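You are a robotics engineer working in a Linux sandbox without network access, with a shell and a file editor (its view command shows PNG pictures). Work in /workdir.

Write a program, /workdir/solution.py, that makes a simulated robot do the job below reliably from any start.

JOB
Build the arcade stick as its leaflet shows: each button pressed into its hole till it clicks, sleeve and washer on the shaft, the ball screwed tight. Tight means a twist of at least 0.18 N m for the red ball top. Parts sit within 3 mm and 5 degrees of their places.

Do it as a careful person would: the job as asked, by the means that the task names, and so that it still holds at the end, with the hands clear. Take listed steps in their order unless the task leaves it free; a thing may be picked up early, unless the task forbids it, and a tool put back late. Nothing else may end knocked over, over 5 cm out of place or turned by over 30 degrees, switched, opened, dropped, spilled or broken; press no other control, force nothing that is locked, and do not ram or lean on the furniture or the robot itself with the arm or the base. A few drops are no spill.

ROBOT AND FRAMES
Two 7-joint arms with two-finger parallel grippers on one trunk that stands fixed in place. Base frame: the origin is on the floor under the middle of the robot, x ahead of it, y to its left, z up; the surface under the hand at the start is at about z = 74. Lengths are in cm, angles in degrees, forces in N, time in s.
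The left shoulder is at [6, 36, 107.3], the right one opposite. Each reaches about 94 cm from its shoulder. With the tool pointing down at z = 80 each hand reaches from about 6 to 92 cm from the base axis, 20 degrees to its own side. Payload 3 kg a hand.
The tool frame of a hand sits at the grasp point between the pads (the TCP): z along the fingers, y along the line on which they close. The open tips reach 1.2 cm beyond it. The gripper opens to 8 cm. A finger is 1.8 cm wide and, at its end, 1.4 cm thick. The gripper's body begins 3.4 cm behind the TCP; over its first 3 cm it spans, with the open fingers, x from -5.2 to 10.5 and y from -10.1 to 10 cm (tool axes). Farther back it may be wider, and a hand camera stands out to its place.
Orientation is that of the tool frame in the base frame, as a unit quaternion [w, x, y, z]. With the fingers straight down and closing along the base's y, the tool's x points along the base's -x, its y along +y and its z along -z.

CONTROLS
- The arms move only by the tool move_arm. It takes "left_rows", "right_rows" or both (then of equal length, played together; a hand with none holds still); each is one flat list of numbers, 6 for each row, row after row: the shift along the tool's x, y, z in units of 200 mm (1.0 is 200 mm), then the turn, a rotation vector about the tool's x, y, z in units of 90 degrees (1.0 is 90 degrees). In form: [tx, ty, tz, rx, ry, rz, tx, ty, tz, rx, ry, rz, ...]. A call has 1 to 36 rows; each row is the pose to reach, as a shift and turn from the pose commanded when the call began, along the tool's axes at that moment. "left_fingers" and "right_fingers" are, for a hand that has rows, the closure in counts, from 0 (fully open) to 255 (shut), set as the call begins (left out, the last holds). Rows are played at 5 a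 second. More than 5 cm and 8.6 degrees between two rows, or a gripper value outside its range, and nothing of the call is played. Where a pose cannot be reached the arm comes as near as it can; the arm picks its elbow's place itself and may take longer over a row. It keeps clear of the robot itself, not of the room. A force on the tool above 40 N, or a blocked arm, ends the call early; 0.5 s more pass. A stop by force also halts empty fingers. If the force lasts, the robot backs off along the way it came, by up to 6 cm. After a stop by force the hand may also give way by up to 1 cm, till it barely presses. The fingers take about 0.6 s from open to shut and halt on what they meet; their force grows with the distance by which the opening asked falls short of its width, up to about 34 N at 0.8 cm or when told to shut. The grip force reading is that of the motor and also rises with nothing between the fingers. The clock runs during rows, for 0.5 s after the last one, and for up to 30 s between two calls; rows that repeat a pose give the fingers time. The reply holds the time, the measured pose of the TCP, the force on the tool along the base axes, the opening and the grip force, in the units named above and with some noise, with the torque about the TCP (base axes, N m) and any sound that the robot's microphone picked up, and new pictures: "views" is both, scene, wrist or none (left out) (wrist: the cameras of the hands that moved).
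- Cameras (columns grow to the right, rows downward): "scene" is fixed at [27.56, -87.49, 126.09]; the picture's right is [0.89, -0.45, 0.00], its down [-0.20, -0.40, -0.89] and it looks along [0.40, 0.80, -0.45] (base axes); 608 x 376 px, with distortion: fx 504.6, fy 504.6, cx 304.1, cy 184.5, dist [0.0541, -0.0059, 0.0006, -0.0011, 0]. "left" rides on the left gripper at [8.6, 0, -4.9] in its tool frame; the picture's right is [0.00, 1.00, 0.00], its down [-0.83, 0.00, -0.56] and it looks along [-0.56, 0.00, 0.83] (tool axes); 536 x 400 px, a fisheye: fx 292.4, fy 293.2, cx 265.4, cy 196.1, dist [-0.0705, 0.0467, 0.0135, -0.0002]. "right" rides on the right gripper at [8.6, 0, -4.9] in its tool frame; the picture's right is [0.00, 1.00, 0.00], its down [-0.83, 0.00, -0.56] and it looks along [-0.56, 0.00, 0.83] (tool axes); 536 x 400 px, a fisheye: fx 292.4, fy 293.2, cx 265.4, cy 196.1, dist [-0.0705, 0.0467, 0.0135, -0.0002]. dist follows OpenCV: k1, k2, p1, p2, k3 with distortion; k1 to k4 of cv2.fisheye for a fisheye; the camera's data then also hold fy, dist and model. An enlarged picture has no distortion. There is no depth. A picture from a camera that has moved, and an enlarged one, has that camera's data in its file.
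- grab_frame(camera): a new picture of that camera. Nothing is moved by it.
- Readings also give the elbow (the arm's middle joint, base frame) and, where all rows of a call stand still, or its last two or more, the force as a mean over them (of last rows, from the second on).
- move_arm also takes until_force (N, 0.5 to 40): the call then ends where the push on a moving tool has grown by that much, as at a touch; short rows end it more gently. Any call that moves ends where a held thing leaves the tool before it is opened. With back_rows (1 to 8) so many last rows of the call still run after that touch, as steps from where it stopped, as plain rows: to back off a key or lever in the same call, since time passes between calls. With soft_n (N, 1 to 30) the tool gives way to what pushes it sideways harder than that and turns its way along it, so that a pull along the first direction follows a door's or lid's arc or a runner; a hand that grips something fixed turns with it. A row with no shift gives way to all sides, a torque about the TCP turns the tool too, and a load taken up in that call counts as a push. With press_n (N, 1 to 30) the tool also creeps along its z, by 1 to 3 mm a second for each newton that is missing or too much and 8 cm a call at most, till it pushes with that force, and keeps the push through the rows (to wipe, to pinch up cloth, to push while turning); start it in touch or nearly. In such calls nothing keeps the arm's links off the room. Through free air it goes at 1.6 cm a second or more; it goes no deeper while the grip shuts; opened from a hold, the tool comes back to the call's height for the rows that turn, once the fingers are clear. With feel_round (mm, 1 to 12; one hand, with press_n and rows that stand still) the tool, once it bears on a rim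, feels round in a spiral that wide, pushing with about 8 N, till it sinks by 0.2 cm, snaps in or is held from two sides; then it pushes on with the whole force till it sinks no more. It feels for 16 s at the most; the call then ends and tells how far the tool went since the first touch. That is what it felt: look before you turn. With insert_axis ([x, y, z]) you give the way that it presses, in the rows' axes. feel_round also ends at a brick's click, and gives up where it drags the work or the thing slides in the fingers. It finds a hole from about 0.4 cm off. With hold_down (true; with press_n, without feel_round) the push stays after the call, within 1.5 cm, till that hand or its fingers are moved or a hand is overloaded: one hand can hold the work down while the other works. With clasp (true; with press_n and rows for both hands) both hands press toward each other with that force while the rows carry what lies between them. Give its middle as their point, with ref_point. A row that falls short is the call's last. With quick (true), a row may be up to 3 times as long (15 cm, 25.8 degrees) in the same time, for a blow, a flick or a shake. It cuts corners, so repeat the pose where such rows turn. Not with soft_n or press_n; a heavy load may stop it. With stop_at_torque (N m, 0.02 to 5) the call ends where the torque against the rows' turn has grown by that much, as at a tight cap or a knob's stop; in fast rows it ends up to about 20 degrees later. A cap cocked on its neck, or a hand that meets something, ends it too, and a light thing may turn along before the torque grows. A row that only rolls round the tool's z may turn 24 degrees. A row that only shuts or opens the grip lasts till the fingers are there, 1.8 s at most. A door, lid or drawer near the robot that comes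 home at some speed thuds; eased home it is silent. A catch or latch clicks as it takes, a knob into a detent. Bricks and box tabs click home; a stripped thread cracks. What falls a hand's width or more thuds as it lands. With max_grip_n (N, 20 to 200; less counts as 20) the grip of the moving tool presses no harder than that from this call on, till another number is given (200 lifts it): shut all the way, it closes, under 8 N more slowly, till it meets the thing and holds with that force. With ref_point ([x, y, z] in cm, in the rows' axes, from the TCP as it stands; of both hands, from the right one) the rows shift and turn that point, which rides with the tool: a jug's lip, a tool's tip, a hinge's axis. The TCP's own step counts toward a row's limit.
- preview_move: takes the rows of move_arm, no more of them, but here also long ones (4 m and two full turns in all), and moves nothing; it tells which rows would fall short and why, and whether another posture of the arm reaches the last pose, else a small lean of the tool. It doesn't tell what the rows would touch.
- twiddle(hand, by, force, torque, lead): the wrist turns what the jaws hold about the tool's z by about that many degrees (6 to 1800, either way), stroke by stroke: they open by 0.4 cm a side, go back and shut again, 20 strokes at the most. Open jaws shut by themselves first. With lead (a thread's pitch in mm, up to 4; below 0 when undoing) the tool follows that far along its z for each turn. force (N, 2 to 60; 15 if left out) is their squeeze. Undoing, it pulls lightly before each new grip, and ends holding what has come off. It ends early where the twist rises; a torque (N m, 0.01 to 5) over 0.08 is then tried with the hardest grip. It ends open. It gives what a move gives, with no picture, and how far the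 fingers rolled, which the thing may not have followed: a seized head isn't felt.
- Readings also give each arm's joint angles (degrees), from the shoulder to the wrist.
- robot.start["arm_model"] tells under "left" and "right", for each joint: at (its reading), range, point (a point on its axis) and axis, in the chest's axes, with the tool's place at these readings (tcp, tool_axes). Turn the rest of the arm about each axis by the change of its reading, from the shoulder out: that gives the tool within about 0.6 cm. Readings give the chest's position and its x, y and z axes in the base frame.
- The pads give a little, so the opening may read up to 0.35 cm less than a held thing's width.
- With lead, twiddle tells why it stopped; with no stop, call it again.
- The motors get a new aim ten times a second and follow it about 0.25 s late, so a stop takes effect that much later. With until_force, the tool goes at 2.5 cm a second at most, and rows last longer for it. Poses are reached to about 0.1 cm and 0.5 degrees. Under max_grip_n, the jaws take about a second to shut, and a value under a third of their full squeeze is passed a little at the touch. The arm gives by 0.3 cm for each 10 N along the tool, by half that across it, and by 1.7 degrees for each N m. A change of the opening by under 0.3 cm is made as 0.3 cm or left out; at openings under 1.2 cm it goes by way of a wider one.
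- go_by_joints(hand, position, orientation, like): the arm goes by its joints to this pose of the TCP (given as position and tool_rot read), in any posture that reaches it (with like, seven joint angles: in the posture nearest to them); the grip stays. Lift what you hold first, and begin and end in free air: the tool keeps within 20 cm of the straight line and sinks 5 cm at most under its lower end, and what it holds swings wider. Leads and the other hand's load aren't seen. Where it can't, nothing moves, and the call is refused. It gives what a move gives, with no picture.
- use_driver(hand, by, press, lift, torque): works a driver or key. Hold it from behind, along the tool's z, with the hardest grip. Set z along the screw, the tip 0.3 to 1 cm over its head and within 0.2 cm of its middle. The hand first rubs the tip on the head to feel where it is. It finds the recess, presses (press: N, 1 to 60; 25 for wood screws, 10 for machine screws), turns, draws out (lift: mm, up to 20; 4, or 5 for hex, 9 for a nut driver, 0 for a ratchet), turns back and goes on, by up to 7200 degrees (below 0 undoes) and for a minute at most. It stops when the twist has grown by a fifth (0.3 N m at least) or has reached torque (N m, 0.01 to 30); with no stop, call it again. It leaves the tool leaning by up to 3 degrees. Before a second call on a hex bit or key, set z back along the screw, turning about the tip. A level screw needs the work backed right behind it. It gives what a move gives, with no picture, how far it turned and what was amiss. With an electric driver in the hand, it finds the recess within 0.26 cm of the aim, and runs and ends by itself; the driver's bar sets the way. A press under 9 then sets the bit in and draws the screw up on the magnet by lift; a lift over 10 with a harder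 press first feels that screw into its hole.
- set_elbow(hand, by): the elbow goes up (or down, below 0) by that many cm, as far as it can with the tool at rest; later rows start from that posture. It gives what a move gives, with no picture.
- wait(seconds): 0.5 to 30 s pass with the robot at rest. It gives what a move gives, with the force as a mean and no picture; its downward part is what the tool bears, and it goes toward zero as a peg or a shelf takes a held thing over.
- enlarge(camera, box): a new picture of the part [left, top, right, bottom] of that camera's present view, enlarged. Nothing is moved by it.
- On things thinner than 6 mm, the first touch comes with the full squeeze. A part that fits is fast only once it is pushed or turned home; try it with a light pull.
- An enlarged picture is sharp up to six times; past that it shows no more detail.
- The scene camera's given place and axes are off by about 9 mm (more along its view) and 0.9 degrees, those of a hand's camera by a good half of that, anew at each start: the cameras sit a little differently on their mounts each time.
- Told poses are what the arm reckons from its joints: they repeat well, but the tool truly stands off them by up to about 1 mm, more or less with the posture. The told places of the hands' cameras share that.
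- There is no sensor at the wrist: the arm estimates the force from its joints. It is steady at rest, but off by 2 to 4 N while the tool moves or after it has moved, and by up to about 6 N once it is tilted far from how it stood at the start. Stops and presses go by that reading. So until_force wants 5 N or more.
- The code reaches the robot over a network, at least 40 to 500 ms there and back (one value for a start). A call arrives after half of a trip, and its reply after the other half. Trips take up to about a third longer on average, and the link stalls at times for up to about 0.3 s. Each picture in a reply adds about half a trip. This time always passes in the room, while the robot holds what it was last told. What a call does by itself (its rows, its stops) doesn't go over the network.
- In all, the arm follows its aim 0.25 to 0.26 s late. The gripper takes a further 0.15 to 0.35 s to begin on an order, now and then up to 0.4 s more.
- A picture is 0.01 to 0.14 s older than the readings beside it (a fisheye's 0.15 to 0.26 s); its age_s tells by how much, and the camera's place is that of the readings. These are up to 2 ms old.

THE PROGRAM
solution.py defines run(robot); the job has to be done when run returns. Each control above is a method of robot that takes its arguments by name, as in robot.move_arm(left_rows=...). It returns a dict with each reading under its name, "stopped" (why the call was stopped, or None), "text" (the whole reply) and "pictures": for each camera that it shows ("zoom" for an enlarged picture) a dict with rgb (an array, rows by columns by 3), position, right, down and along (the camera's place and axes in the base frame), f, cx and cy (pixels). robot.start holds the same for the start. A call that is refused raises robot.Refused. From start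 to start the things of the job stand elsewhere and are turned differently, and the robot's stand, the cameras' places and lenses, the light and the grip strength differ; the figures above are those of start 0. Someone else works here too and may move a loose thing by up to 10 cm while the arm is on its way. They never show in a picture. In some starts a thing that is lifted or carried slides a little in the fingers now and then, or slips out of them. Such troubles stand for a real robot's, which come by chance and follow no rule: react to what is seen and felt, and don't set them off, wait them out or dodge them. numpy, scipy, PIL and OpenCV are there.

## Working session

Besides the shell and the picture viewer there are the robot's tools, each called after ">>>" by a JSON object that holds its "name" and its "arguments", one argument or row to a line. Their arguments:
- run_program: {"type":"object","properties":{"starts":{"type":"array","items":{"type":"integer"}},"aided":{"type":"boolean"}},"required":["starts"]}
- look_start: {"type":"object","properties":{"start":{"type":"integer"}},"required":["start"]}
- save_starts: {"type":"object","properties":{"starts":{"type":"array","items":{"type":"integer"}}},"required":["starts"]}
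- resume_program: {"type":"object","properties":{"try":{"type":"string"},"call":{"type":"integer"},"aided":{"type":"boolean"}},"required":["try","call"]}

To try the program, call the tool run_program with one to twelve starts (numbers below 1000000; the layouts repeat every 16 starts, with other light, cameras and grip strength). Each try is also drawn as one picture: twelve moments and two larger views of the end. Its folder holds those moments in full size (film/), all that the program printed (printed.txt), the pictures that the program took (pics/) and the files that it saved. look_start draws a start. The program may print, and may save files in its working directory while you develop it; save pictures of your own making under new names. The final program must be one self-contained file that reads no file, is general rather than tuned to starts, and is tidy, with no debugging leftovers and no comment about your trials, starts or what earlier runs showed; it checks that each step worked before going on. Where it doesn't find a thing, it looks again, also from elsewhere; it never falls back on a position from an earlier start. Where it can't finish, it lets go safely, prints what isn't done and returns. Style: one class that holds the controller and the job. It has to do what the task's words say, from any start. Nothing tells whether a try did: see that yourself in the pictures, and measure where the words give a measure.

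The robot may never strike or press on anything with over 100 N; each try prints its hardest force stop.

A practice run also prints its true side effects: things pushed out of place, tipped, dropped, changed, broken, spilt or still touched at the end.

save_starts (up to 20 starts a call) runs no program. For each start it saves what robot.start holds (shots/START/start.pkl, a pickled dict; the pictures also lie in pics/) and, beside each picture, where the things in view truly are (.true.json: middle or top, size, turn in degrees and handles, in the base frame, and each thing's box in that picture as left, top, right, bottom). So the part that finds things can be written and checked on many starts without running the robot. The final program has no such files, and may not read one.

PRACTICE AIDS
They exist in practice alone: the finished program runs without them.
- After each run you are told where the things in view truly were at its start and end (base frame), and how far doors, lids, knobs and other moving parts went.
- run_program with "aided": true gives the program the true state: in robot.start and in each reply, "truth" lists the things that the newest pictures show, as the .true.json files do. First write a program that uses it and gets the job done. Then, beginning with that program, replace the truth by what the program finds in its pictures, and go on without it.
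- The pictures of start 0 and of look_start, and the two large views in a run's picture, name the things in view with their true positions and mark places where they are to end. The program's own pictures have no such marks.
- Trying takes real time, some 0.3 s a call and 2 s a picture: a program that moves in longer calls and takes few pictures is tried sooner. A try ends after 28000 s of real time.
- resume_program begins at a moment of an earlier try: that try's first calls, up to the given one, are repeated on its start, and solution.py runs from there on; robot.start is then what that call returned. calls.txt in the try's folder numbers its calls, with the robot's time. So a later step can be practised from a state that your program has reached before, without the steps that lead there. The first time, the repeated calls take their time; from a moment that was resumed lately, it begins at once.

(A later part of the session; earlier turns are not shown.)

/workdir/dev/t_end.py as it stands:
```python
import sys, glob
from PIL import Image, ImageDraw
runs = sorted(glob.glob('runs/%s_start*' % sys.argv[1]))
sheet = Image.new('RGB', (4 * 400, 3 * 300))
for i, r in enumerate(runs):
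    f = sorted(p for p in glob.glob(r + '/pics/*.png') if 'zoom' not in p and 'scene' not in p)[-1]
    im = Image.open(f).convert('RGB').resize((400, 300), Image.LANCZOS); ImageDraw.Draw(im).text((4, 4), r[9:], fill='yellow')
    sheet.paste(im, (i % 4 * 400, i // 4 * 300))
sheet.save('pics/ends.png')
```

>>> {"name": "run_program", "arguments": {
  "starts": [2004,2005,2006,2007,2008,2003,2000,2001,2002,2010,2012,2013]
}}

```text
start 2004: the program ran to its end; ended at 729 s after 411 calls; force stops 0; side effects: none; picture: runs/039_start2004/film.png
truly, at the start (base frame, cm): shaft sleeve middle [74.9, 9.1, 75.4], turned 30.0 degrees; red dust washer middle [61.5, 24.0, 76.5], turned -90.0 degrees; red arcade button middle [48.5, -32.2, 75.3], turned 16.0 degrees; yellow arcade button middle [67.3, -29.5, 76.5], turned -153.0 degrees; green arcade button middle [59.7, -40.7, 75.3], turned 6.0 degrees; blue arcade button middle [77.6, -35.2, 75.3], turned 98.0 degrees; orange arcade button middle [70.7, -39.9, 75.6], turned 167.0 degrees; purple arcade button middle [53.9, -40.9, 75.3], turned 133.0 degrees; white arcade button middle [45.2, 16.1, 75.3], turned 99.0 degrees; black arcade button middle [55.8, 18.9, 76.5], turned -150.0 degrees; red ball top middle [69.7, 23.9, 76.9], turned 60.0 degrees; arcade stick case middle [62.0, -4.0, 79.5], turned -90.0 degrees; arcade stick board middle [62.0, -4.0, 75.4], turned -90.0 degrees; arcade stick leaflet middle [91.3, -5.0, 87.3], turned -90.0 degrees
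truly, at the end (base frame, cm): shaft sleeve middle [60.8, 4.3, 81.6], turned 23.0 degrees; red dust washer middle [60.8, 4.3, 80.3], turned -94.0 degrees; red arcade button middle [62.4, -5.1, 79.7], turned 9.0 degrees; yellow arcade button middle [63.8, -9.3, 79.7], turned -151.0 degrees; green arcade button middle [63.4, -13.7, 79.7], turned -55.0 degrees; blue arcade button middle [57.6, -4.5, 79.7], turned 100.0 degrees; orange arcade button middle [59.0, -8.7, 79.7], turned -78.0 degrees; purple arcade button middle [58.6, -13.1, 79.7], turned -176.0 degrees; white arcade button middle [68.8, -7.9, 79.7], turned 87.0 degrees; black arcade button middle [68.8, -12.4, 79.7], turned -151.0 degrees; red ball top middle [60.7, 4.3, 84.6], turned 24.0 degrees
The arcade stick is built.

start 2005: the program ran to its end; ended at 812 s after 443 calls; force stops 0; side effects: none; picture: runs/039_start2005/film.png
truly, at the start (base frame, cm): shaft sleeve middle [78.1, 30.3, 75.4], turned -165.0 degrees; red dust washer middle [71.5, 24.0, 76.5], turned -90.0 degrees; red arcade button middle [61.0, -32.9, 76.5], turned 87.0 degrees; yellow arcade button middle [55.9, -29.6, 75.3], turned -71.0 degrees; green arcade button middle [69.1, -39.5, 75.3], turned 102.0 degrees; blue arcade button middle [86.2, -36.0, 75.6], turned -81.0 degrees; orange arcade button middle [58.4, -1.2, 75.3], turned -23.0 degrees; purple arcade button middle [75.6, -31.2, 76.5], turned 90.0 degrees; white arcade button middle [85.6, 10.0, 75.3], turned 167.0 degrees; black arcade button middle [58.2, 18.0, 75.3], turned 5.0 degrees; red ball top middle [54.2, 25.0, 75.7], turned 5.0 degrees; arcade stick case middle [72.0, -4.0, 79.5], turned -90.0 degrees; arcade stick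 board middle [72.0, -4.0, 75.4], turned -90.0 degrees
truly, at the end (base frame, cm): shaft sleeve middle [70.8, 4.3, 81.6], turned -162.0 degrees; red dust washer middle [70.8, 4.4, 80.3], turned -90.0 degrees; red arcade button middle [72.4, -5.1, 79.7], turned 88.0 degrees; yellow arcade button middle [73.8, -9.3, 79.7], turned -72.0 degrees; green arcade button middle [73.4, -13.7, 79.7], turned 72.0 degrees; blue arcade button middle [67.6, -4.5, 79.7], turned -26.0 degrees; orange arcade button middle [69.0, -8.7, 79.7], turned -63.0 degrees; purple arcade button middle [68.6, -13.1, 79.7], turned 80.0 degrees; white arcade button middle [78.8, -7.9, 79.7], turned 139.0 degrees; black arcade button middle [78.8, -12.4, 79.7], turned -54.0 degrees; red ball top middle [70.8, 4.3, 84.6], turned -11.0 degrees
The arcade stick is built.

start 2006: the program ran to its end; ended at 708 s after 385 calls; force stops 0; side effects: none; picture: runs/039_start2006/film.png
truly, at the start (base frame, cm): shaft sleeve middle [77.7, 31.9, 76.6], turned -123.0 degrees; red dust washer middle [66.5, 34.0, 76.5], turned -90.0 degrees; red arcade button middle [69.0, -28.7, 75.3], turned -76.0 degrees; yellow arcade button middle [59.2, -31.5, 75.3], turned 58.0 degrees; green arcade button middle [56.8, -21.3, 76.5], turned -173.0 degrees; blue arcade button middle [80.1, -15.4, 75.3], turned -30.0 degrees; orange arcade button middle [51.5, -24.6, 75.3], turned -70.0 degrees; purple arcade button middle [59.3, -12.6, 76.5], turned 83.0 degrees; white arcade button middle [51.0, 29.6, 75.3], turned 103.0 degrees; black arcade button middle [81.0, 37.9, 75.3], turned 149.0 degrees; red ball top middle [59.0, 34.0, 76.9], turned -170.0 degrees; arcade stick case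 middle [67.0, 6.0, 79.5], turned -90.0 degrees; arcade stick board middle [67.0, 6.0, 75.4], turned -90.0 degrees
truly, at the end (base frame, cm): shaft sleeve middle [65.7, 14.3, 81.6], turned -124.0 degrees; red dust washer middle [65.7, 14.2, 80.3], turned -90.0 degrees; red arcade button middle [67.4, 4.9, 79.7], turned -77.0 degrees; yellow arcade button middle [68.8, 0.7, 79.7], turned 99.0 degrees; green arcade button middle [68.4, -3.7, 79.7], turned 88.0 degrees; blue arcade button middle [62.6, 5.5, 79.7], turned -30.0 degrees; orange arcade button middle [64.0, 1.3, 79.7], turned -129.0 degrees; purple arcade button middle [63.6, -3.1, 79.7], turned 134.0 degrees; white arcade button middle [73.8, 2.1, 79.7], turned 103.0 degrees; black arcade button middle [73.8, -2.4, 79.7], turned 89.0 degrees; red ball top middle [65.7, 14.3, 84.6], turned 161.0 degrees
The arcade stick is built.

start 2007: the program ran to its end; ended at 728 s after 387 calls; force stops 0; side effects: none; picture: runs/039_start2007/film.png
truly, at the start (base frame, cm): shaft sleeve middle [64.6, 38.0, 76.6], turned 11.0 degrees; red dust washer middle [61.5, 34.0, 76.5], turned -90.0 degrees; red arcade button middle [50.9, -24.5, 76.5], turned 175.0 degrees; yellow arcade button middle [48.1, -18.6, 75.3], turned 147.0 degrees; green arcade button middle [54.4, -15.1, 76.5], turned 55.0 degrees; blue arcade button middle [55.4, -29.9, 75.3], turned 46.0 degrees; orange arcade button middle [61.4, -30.4, 75.6], turned 145.0 degrees; purple arcade button middle [70.6, -15.9, 76.5], turned -14.0 degrees; white arcade button middle [68.3, 43.0, 75.3], turned -47.0 degrees; black arcade button middle [76.2, 36.6, 75.3], turned 125.0 degrees; red ball top middle [66.2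, 25.7, 76.9], turned 101.0 degrees; arcade stick case middle [62.0, 6.0, 79.5], turned -90.0 degrees; arcade stick board middle [62.0, 6.0, 75.4], turned -90.0 degrees; arcade stick leaflet middle [88.7, 6.3, 87.3], turned -96.0 degrees
truly, at the end (base frame, cm): shaft sleeve middle [60.7, 14.3, 81.6], turned 12.0 degrees; red dust washer middle [60.7, 14.2, 80.3], turned -90.0 degrees; red arcade button middle [62.4, 4.9, 79.7], turned -150.0 degrees; yellow arcade button middle [63.8, 0.7, 79.7], turned 117.0 degrees; green arcade button middle [63.4, -3.7, 79.7], turned 56.0 degrees; blue arcade button middle [57.6, 5.5, 79.7], turned 97.0 degrees; orange arcade button middle [59.0, 1.3, 79.7], turned -117.0 degrees; purple arcade button middle [58.6, -3.1, 79.7], turned 46.0 degrees; white arcade button middle [68.8, 2.1, 79.7], turned -47.0 degrees; black arcade button middle [68.8, -2.4, 79.7], turned 55.0 degrees; red ball top middle [60.7, 14.3, 84.6], turned 80.0 degrees
The arcade stick is built.

start 2008: the program ran to its end; ended at 1196 s after 513 calls; force stops 0; side effects: none; picture: runs/039_start2008/film.png
truly, at the start (base frame, cm): shaft sleeve middle [82.4, 33.6, 76.6], turned -96.0 degrees; red dust washer middle [76.5, 34.0, 76.5], turned -90.0 degrees; red arcade button middle [91.8, -20.0, 75.6], turned 91.0 degrees; yellow arcade button middle [91.1, -29.0, 75.6], turned 43.0 degrees; green arcade button middle [60.3, -21.7, 75.3], turned -113.0 degrees; blue arcade button middle [74.8, -15.8, 76.5], turned -17.0 degrees; orange arcade button middle [65.8, -29.7, 75.6], turned 172.0 degrees; purple arcade button middle [69.3, -18.6, 76.5], turned -180.0 degrees; white arcade button middle [62.1, 35.1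, 75.3], turned -16.0 degrees; black arcade button middle [64.0, 17.6, 75.3], turned -67.0 degrees; red ball top middle [55.5, 22.8, 75.7], turned 43.0 degrees; arcade stick case middle [77.0, 6.0, 79.5], turned -90.0 degrees; arcade stick board middle [77.0, 6.0, 75.4], turned -90.0 degrees
truly, at the end (base frame, cm): shaft sleeve middle [75.7, 14.3, 81.6], turned -96.0 degrees; red dust washer middle [75.7, 14.3, 80.3], turned -91.0 degrees; red arcade button middle [77.4, 4.9, 79.7], turned 110.0 degrees; yellow arcade button middle [78.8, 0.7, 79.7], turned -6.0 degrees; green arcade button middle [78.4, -3.7, 79.7], turned -74.0 degrees; blue arcade button middle [72.6, 5.5, 79.7], turned -67.0 degrees; orange arcade button middle [74.0, 1.3, 79.7], turned 165.0 degrees; purple arcade button middle [73.6, -3.1, 79.7], turned -179.0 degrees; white arcade button middle [83.8, 2.1, 79.7], turned -56.0 degrees; black arcade button middle [83.8, -2.4, 79.7], turned -17.0 degrees; red ball top middle [75.7, 14.3, 84.6], turned -86.0 degrees
The arcade stick is built.

start 2003: the program ran to its end; ended at 968 s after 482 calls; force stops 0; side effects: none; picture: runs/039_start2003/film.png
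truly, at the start (base frame, cm): shaft sleeve middle [66.1, 40.4, 74.6], turned -180.0 degrees; red dust washer middle [71.5, 34.0, 76.5], turned -90.0 degrees; red arcade button middle [57.6, -19.9, 75.3], turned -46.0 degrees; yellow arcade button middle [85.3, 6.5, 75.3], turned 102.0 degrees; green arcade button middle [85.4, -9.8, 75.3], turned -23.0 degrees; blue arcade button middle [65.1, -30.2, 75.6], turned -3.0 degrees; orange arcade button middle [70.3, -16.8, 76.5], turned -5.0 degrees; purple arcade button middle [58.9, -26.2, 75.3], turned 158.0 degrees; white arcade button middle [81.6, 43.7, 75.3], turned -140.0 degrees; black arcade button middle [68.3, 43.4, 75.3], turned -143.0 degrees; red ball top middle [53.3, 27.5, 75.7], turned -91.0 degrees; arcade stick case middle [72.0, 6.0, 79.5], turned -90.0 degrees; arcade stick board middle [72.0, 6.0, 75.4], turned -90.0 degrees
truly, at the end (base frame, cm): shaft sleeve middle [70.7, 14.2, 81.6], turned 67.0 degrees; red dust washer middle [70.8, 14.2, 80.3], turned -90.0 degrees; red arcade button middle [72.4, 4.9, 79.7], turned -46.0 degrees; yellow arcade button middle [73.8, 0.7, 79.7], turned 72.0 degrees; green arcade button middle [73.4, -3.7, 79.7], turned 37.0 degrees; blue arcade button middle [67.6, 5.5, 79.7], turned 57.0 degrees; orange arcade button middle [69.0, 1.3, 79.7], turned -115.0 degrees; purple arcade button middle [68.6, -3.1, 79.7], turned 98.0 degrees; white arcade button middle [78.8, 2.1, 79.7], turned -156.0 degrees; black arcade button middle [78.8, -2.4, 79.7], turned -77.0 degrees; red ball top middle [70.8, 14.3, 84.6], turned 93.0 degrees
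white button: the move was stopped: stopped in row 9 (left hand): the held thing left the tool; the commanded pose is now the measured one
it slipped out of the fingers
white button: the move was stopped: stopped in row 4 (left hand): the held thing left the tool; the commanded pose is now the measured one
it slipped out of the fingers
The arcade stick is built.

start 2000: the program ran to its end; ended at 758 s after 408 calls; force stops 0; side effects: none; picture: runs/039_start2000/film.png
truly, at the start (base frame, cm): shaft sleeve middle [62.5, 23.0, 76.6], turned -110.0 degrees; red dust washer middle [71.5, 19.0, 76.5], turned -90.0 degrees; red arcade button middle [86.8, -39.3, 75.3], turned 64.0 degrees; yellow arcade button middle [77.7, -46.7, 75.3], turned 61.0 degrees; green arcade button middle [71.0, -38.3, 76.5], turned -115.0 degrees; blue arcade button middle [65.3, -43.7, 75.3], turned -11.0 degrees; orange arcade button middle [79.3, -28.6, 76.5], turned 168.0 degrees; purple arcade button middle [57.7, -3.6, 75.3], turned 56.0 degrees; white arcade button middle [56.4, 3.8, 75.3], turned -155.0 degrees; black arcade button middle [69.9, 29.6, 75.3], turned -160.0 degrees; red ball top middle [62.9, 17.7, 76.9], turned 47.0 degrees; arcade stick case middle [72.0, -9.0, 79.5], turned -90.0 degrees; arcade stick board middle [72.0, -9.0, 75.4], turned -90.0 degrees
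truly, at the end (base frame, cm): shaft sleeve middle [70.8, -0.7, 81.6], turned -114.0 degrees; red dust washer middle [70.7, -0.7, 80.3], turned -95.0 degrees; red arcade button middle [72.4, -10.1, 79.7], turned 56.0 degrees; yellow arcade button middle [73.8, -14.3, 79.7], turned 55.0 degrees; green arcade button middle [73.4, -18.7, 79.7], turned -17.0 degrees; blue arcade button middle [67.6, -9.5, 79.7], turned 39.0 degrees; orange arcade button middle [69.0, -13.7, 79.7], turned -162.0 degrees; purple arcade button middle [68.6, -18.1, 79.7], turned 7.0 degrees; white arcade button middle [78.8, -12.9, 79.7], turned -154.0 degrees; black arcade button middle [78.8, -17.4, 79.7], turned 125.0 degrees; red ball top middle [70.8, -0.7, 84.6], turned 27.0 degrees
The arcade stick is built.

start 2001: the program ran to its end; ended at 870 s after 423 calls; force stops 0; side effects: none; picture: runs/039_start2001/film.png
truly, at the start (base frame, cm): shaft sleeve middle [69.0, 23.7, 76.6], turned 162.0 degrees; red dust washer middle [61.5, 24.0, 76.5], turned -90.0 degrees; red arcade button middle [66.7, -24.9, 76.5], turned -77.0 degrees; yellow arcade button middle [63.1, -41.2, 75.3], turned -24.0 degrees; green arcade button middle [47.0, -36.9, 75.3], turned -1.0 degrees; blue arcade button middle [76.7, -27.9, 75.6], turned -77.0 degrees; orange arcade button middle [48.6, -27.3, 75.3], turned 99.0 degrees; purple arcade button middle [44.7, -4.3, 75.3], turned 98.0 degrees; white arcade button middle [47.8, 19.4, 75.3], turned 51.0 degrees; black arcade button middle [75.2, 30.8, 75.3], turned -26.0 degrees; red ball top middle [63.2, 32.2, 75.7], turned -103.0 degrees; arcade stick case middle [62.0, -4.0, 79.5], turned -90.0 degrees; arcade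 stick board middle [62.0, -4.0, 75.4], turned -90.0 degrees; arcade stick leaflet middle [88.0, -2.4, 87.3], turned -87.0 degrees
truly, at the end (base frame, cm): shaft sleeve middle [60.7, 4.3, 81.6], turned 159.0 degrees; red dust washer middle [60.7, 4.3, 80.3], turned -95.0 degrees; red arcade button middle [62.4, -5.1, 79.7], turned -77.0 degrees; yellow arcade button middle [63.8, -9.3, 79.7], turned 36.0 degrees; green arcade button middle [63.4, -13.7, 79.7], turned -109.0 degrees; blue arcade button middle [57.6, -4.5, 79.7], turned -103.0 degrees; orange arcade button middle [59.0, -8.7, 79.7], turned 60.0 degrees; purple arcade button middle [58.6, -13.1, 79.7], turned 68.0 degrees; white arcade button middle [68.8, -7.9, 79.7], turned 51.0 degrees; black arcade button middle [68.8, -12.4, 79.7], turned -136.0 degrees; red ball top middle [60.7, 4.3, 84.6], turned -129.0 degrees
The arcade stick is built.

start 2002: the program ran to its end; ended at 883 s after 467 calls; force stops 0; side effects: none; picture: runs/039_start2002/film.png
truly, at the start (base frame, cm): shaft sleeve middle [56.8, 9.6, 76.6], turned 95.0 degrees; red dust washer middle [66.5, 19.0, 76.5], turned -90.0 degrees; red arcade button middle [83.7, -34.3, 75.3], turned -89.0 degrees; yellow arcade button middle [68.2, -31.9, 76.5], turned -39.0 degrees; green arcade button middle [73.3, -45.1, 75.3], turned -38.0 degrees; blue arcade button middle [81.1, -40.9, 75.3], turned -164.0 degrees; orange arcade button middle [63.8, -46.4, 75.3], turned -9.0 degrees; purple arcade button middle [48.9, -39.4, 75.3], turned 127.0 degrees; white arcade button middle [50.1, 23.6, 75.3], turned -8.0 degrees; black arcade button middle [70.2, 13.3, 76.5], turned -117.0 degrees; red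 ball top middle [76.6, 26.8, 75.7], turned 121.0 degrees; arcade stick case middle [67.0, -9.0, 79.5], turned -90.0 degrees; arcade stick board middle [67.0, -9.0, 75.4], turned -90.0 degrees; arcade stick leaflet middle [92.8, -8.2, 87.3], turned -95.0 degrees
truly, at the end (base frame, cm): shaft sleeve middle [65.8, -0.7, 81.6], turned 90.0 degrees; red dust washer middle [65.8, -0.7, 80.3], turned -90.0 degrees; red arcade button middle [67.4, -10.1, 79.7], turned -88.0 degrees; yellow arcade button middle [68.8, -14.3, 79.7], turned -38.0 degrees; green arcade button middle [68.4, -18.7, 79.7], turned -68.0 degrees; blue arcade button middle [62.6, -9.5, 79.7], turned -164.0 degrees; orange arcade button middle [64.0, -13.7, 79.7], turned 59.0 degrees; purple arcade button middle [63.6, -18.1, 79.7], turned -48.0 degrees; white arcade button middle [73.8, -12.9, 79.7], turned -78.0 degrees; black arcade button middle [73.8, -17.4, 79.7], turned -117.0 degrees; red ball top middle [65.8, -0.7, 84.6], turned 103.0 degrees
The arcade stick is built.

start 2010: the program ran to its end; ended at 810 s after 432 calls; force stops 0; side effects: none; picture: runs/039_start2010/film.png
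truly, at the start (base frame, cm): shaft sleeve middle [71.2, 23.9, 76.6], turned -154.0 degrees; red dust washer middle [66.5, 19.0, 76.5], turned -90.0 degrees; red arcade button middle [77.0, -44.1, 75.6], turned 148.0 degrees; yellow arcade button middle [80.3, -3.2, 75.3], turned -156.0 degrees; green arcade button middle [80.6, -21.3, 75.3], turned 74.0 degrees; blue arcade button middle [57.8, -43.5, 75.3], turned -145.0 degrees; orange arcade button middle [71.9, -44.4, 75.3], turned 84.0 degrees; purple arcade button middle [49.7, -32.9, 75.3], turned -103.0 degrees; white arcade button middle [80.0, 17.7, 75.3], turned 7.0 degrees; black arcade button middle [56.2, 21.3, 76.5], turned -9.0 degrees; red ball top middle [45.7, 9.7, 75.7], turned -99.0 degrees; arcade stick case middle [67.0, -9.0, 79.5], turned -90.0 degrees; arcade stick board middle [67.0, -9.0, 75.4], turned -90.0 degrees
truly, at the end (base frame, cm): shaft sleeve middle [65.8, -0.7, 81.6], turned -155.0 degrees; red dust washer middle [65.8, -0.7, 80.3], turned -83.0 degrees; red arcade button middle [67.4, -10.1, 79.7], turned 101.0 degrees; yellow arcade button middle [68.8, -14.3, 79.7], turned -85.0 degrees; green arcade button middle [68.4, -18.7, 79.7], turned 135.0 degrees; blue arcade button middle [62.6, -9.5, 79.7], turned 145.0 degrees; orange arcade button middle [64.0, -13.7, 79.7], turned -33.0 degrees; purple arcade button middle [63.6, -18.1, 79.7], turned -106.0 degrees; white arcade button middle [73.8, -12.9, 79.7], turned -21.0 degrees; black arcade button middle [73.8, -17.4, 79.7], turned -49.0 degrees; red ball top middle [65.8, -0.7, 84.6], turned 150.0 degrees
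The arcade stick is built.

start 2012: the program ran to its end; ended at 811 s after 404 calls; force stops 0; side effects: none; picture: runs/039_start2012/film.png
truly, at the start (base frame, cm): shaft sleeve middle [81.4, 34.8, 75.4], turned 80.0 degrees; red dust washer middle [66.5, 29.0, 76.5], turned -90.0 degrees; red arcade button middle [59.2, -31.5, 76.5], turned 104.0 degrees; yellow arcade button middle [65.5, -24.5, 76.5], turned -95.0 degrees; green arcade button middle [70.5, -34.6, 75.3], turned -74.0 degrees; blue arcade button middle [76.1, -33.7, 75.7], turned 119.0 degrees; orange arcade button middle [54.0, -24.5, 75.3], turned -57.0 degrees; purple arcade button middle [81.5, -20.4, 75.6], turned -118.0 degrees; white arcade button middle [69.4, 38.3, 75.3], turned 174.0 degrees; black arcade button middle [57.2, 29.0, 76.5], turned -59.0 degrees; red ball top middle [50.6, 27.3, 75.7], turned 23.0 degrees; arcade stick case middle [67.0, 1.0, 79.5], turned -90.0 degrees; arcade stick board middle [67.0, 1.0, 75.4], turned -90.0 degrees
truly, at the end (base frame, cm): shaft sleeve middle [65.7, 9.3, 81.6], turned 82.0 degrees; red dust washer middle [65.7, 9.3, 80.3], turned -90.0 degrees; red arcade button middle [67.4, -0.1, 79.7], turned 104.0 degrees; yellow arcade button middle [68.8, -4.3, 79.7], turned -96.0 degrees; green arcade button middle [68.4, -8.7, 79.7], turned -74.0 degrees; blue arcade button middle [62.6, 0.5, 79.7], turned 160.0 degrees; orange arcade button middle [64.0, -3.7, 79.7], turned -96.0 degrees; purple arcade button middle [63.6, -8.1, 79.7], turned -130.0 degrees; white arcade button middle [73.8, -2.9, 79.7], turned -177.0 degrees; black arcade button middle [73.8, -7.4, 79.7], turned -88.0 degrees;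 red ball top middle [65.7, 9.3, 84.6], turned 0.0 degrees
The arcade stick is built.

start 2013: the program ran to its end; ended at 877 s after 416 calls; force stops 0; side effects: none; picture: runs/039_start2013/film.png
truly, at the start (base frame, cm): shaft sleeve middle [86.0, 40.4, 74.6], turned -83.0 degrees; red dust washer middle [71.5, 39.0, 76.5], turned -90.0 degrees; red arcade button middle [80.0, -7.6, 76.5], turned -133.0 degrees; yellow arcade button middle [57.7, -23.0, 75.3], turned 122.0 degrees; green arcade button middle [67.8, -24.3, 75.3], turned 63.0 degrees; blue arcade button middle [76.2, -26.8, 75.3], turned 67.0 degrees; orange arcade button middle [55.2, 13.6, 75.3], turned 43.0 degrees; purple arcade button middle [65.3, -9.6, 76.5], turned -144.0 degrees; white arcade button middle [68.4, 47.9, 75.3], turned 103.0 degrees; black arcade button middle [57.2, 32.3, 75.3], turned -83.0 degrees; red ball top middle [62.3, 38.0, 76.9], turned 37.0 degrees; arcade stick case middle [72.0, 11.0, 79.5], turned -90.0 degrees; arcade stick board middle [72.0, 11.0, 75.4], turned -90.0 degrees
truly, at the end (base frame, cm): shaft sleeve middle [70.7, 19.2, 81.6], turned 141.0 degrees; red dust washer middle [70.6, 19.3, 80.3], turned -90.0 degrees; red arcade button middle [72.3, 9.9, 79.7], turned -132.0 degrees; yellow arcade button middle [73.8, 5.7, 79.7], turned 52.0 degrees; green arcade button middle [73.4, 1.3, 79.7], turned 34.0 degrees; blue arcade button middle [67.5, 10.4, 79.7], turned 32.0 degrees; orange arcade button middle [69.0, 6.3, 79.7], turned -9.0 degrees; purple arcade button middle [68.6, 1.9, 79.7], turned -76.0 degrees; white arcade button middle [78.8, 7.1, 79.7], turned 104.0 degrees; black arcade button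 middle [78.8, 2.6, 79.7], turned 32.0 degrees; red ball top middle [70.7, 19.3, 84.6], turned 18.0 degrees
blue button: it has been moved
The arcade stick is built.
```

```bash
cd /workdir && cmp solution.py runs/039_start2013/solution.py && cmp solution.py runs/037_start1000/solution.py && echo "same file" && python3 dev/t_end.py 039 && grep -v "is built" runs/03[79]_start*/printed.txt | cut -c1-130
```

```text
same file
runs/037_start1004/printed.txt:green button: it has been moved
runs/037_start1005/printed.txt:yellow button: it has been moved
runs/037_start1006/printed.txt:yellow button: it has been moved
runs/039_start2003/printed.txt:white button: the move was stopped: stopped in row 9 (left hand): the held thing left the tool; the
runs/039_start2003/printed.txt:it slipped out of the fingers
runs/039_start2003/printed.txt:white button: the move was stopped: stopped in row 4 (left hand): the held thing left the tool; the
runs/039_start2003/printed.txt:it slipped out of the fingers
runs/039_start2013/printed.txt:blue button: it has been moved
```

View /workdir/pics/ends.png

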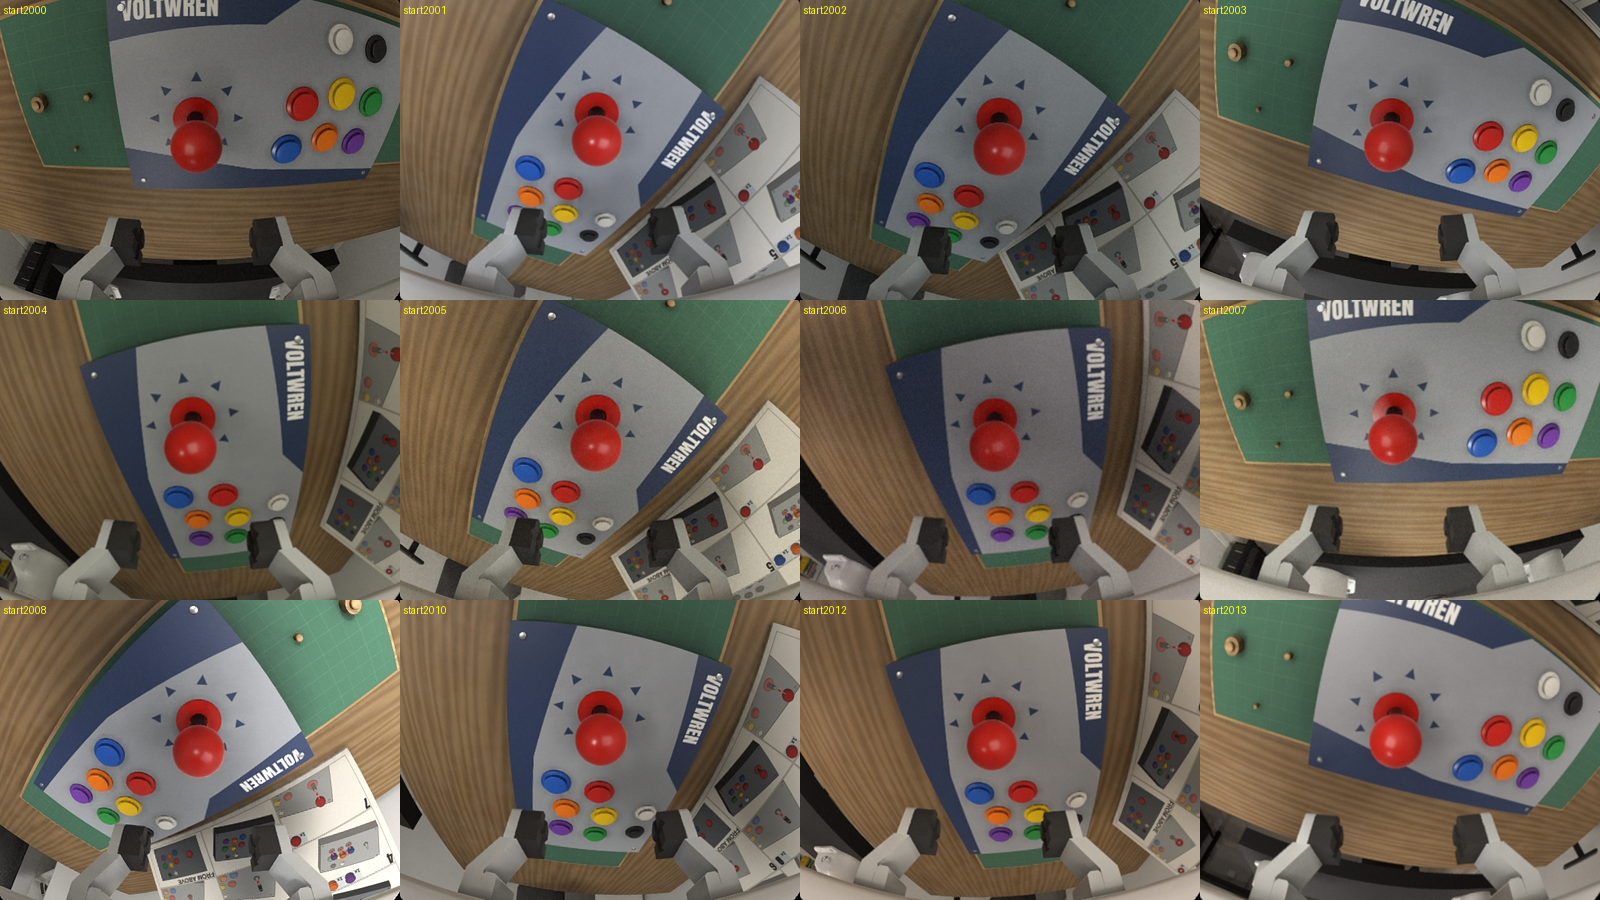

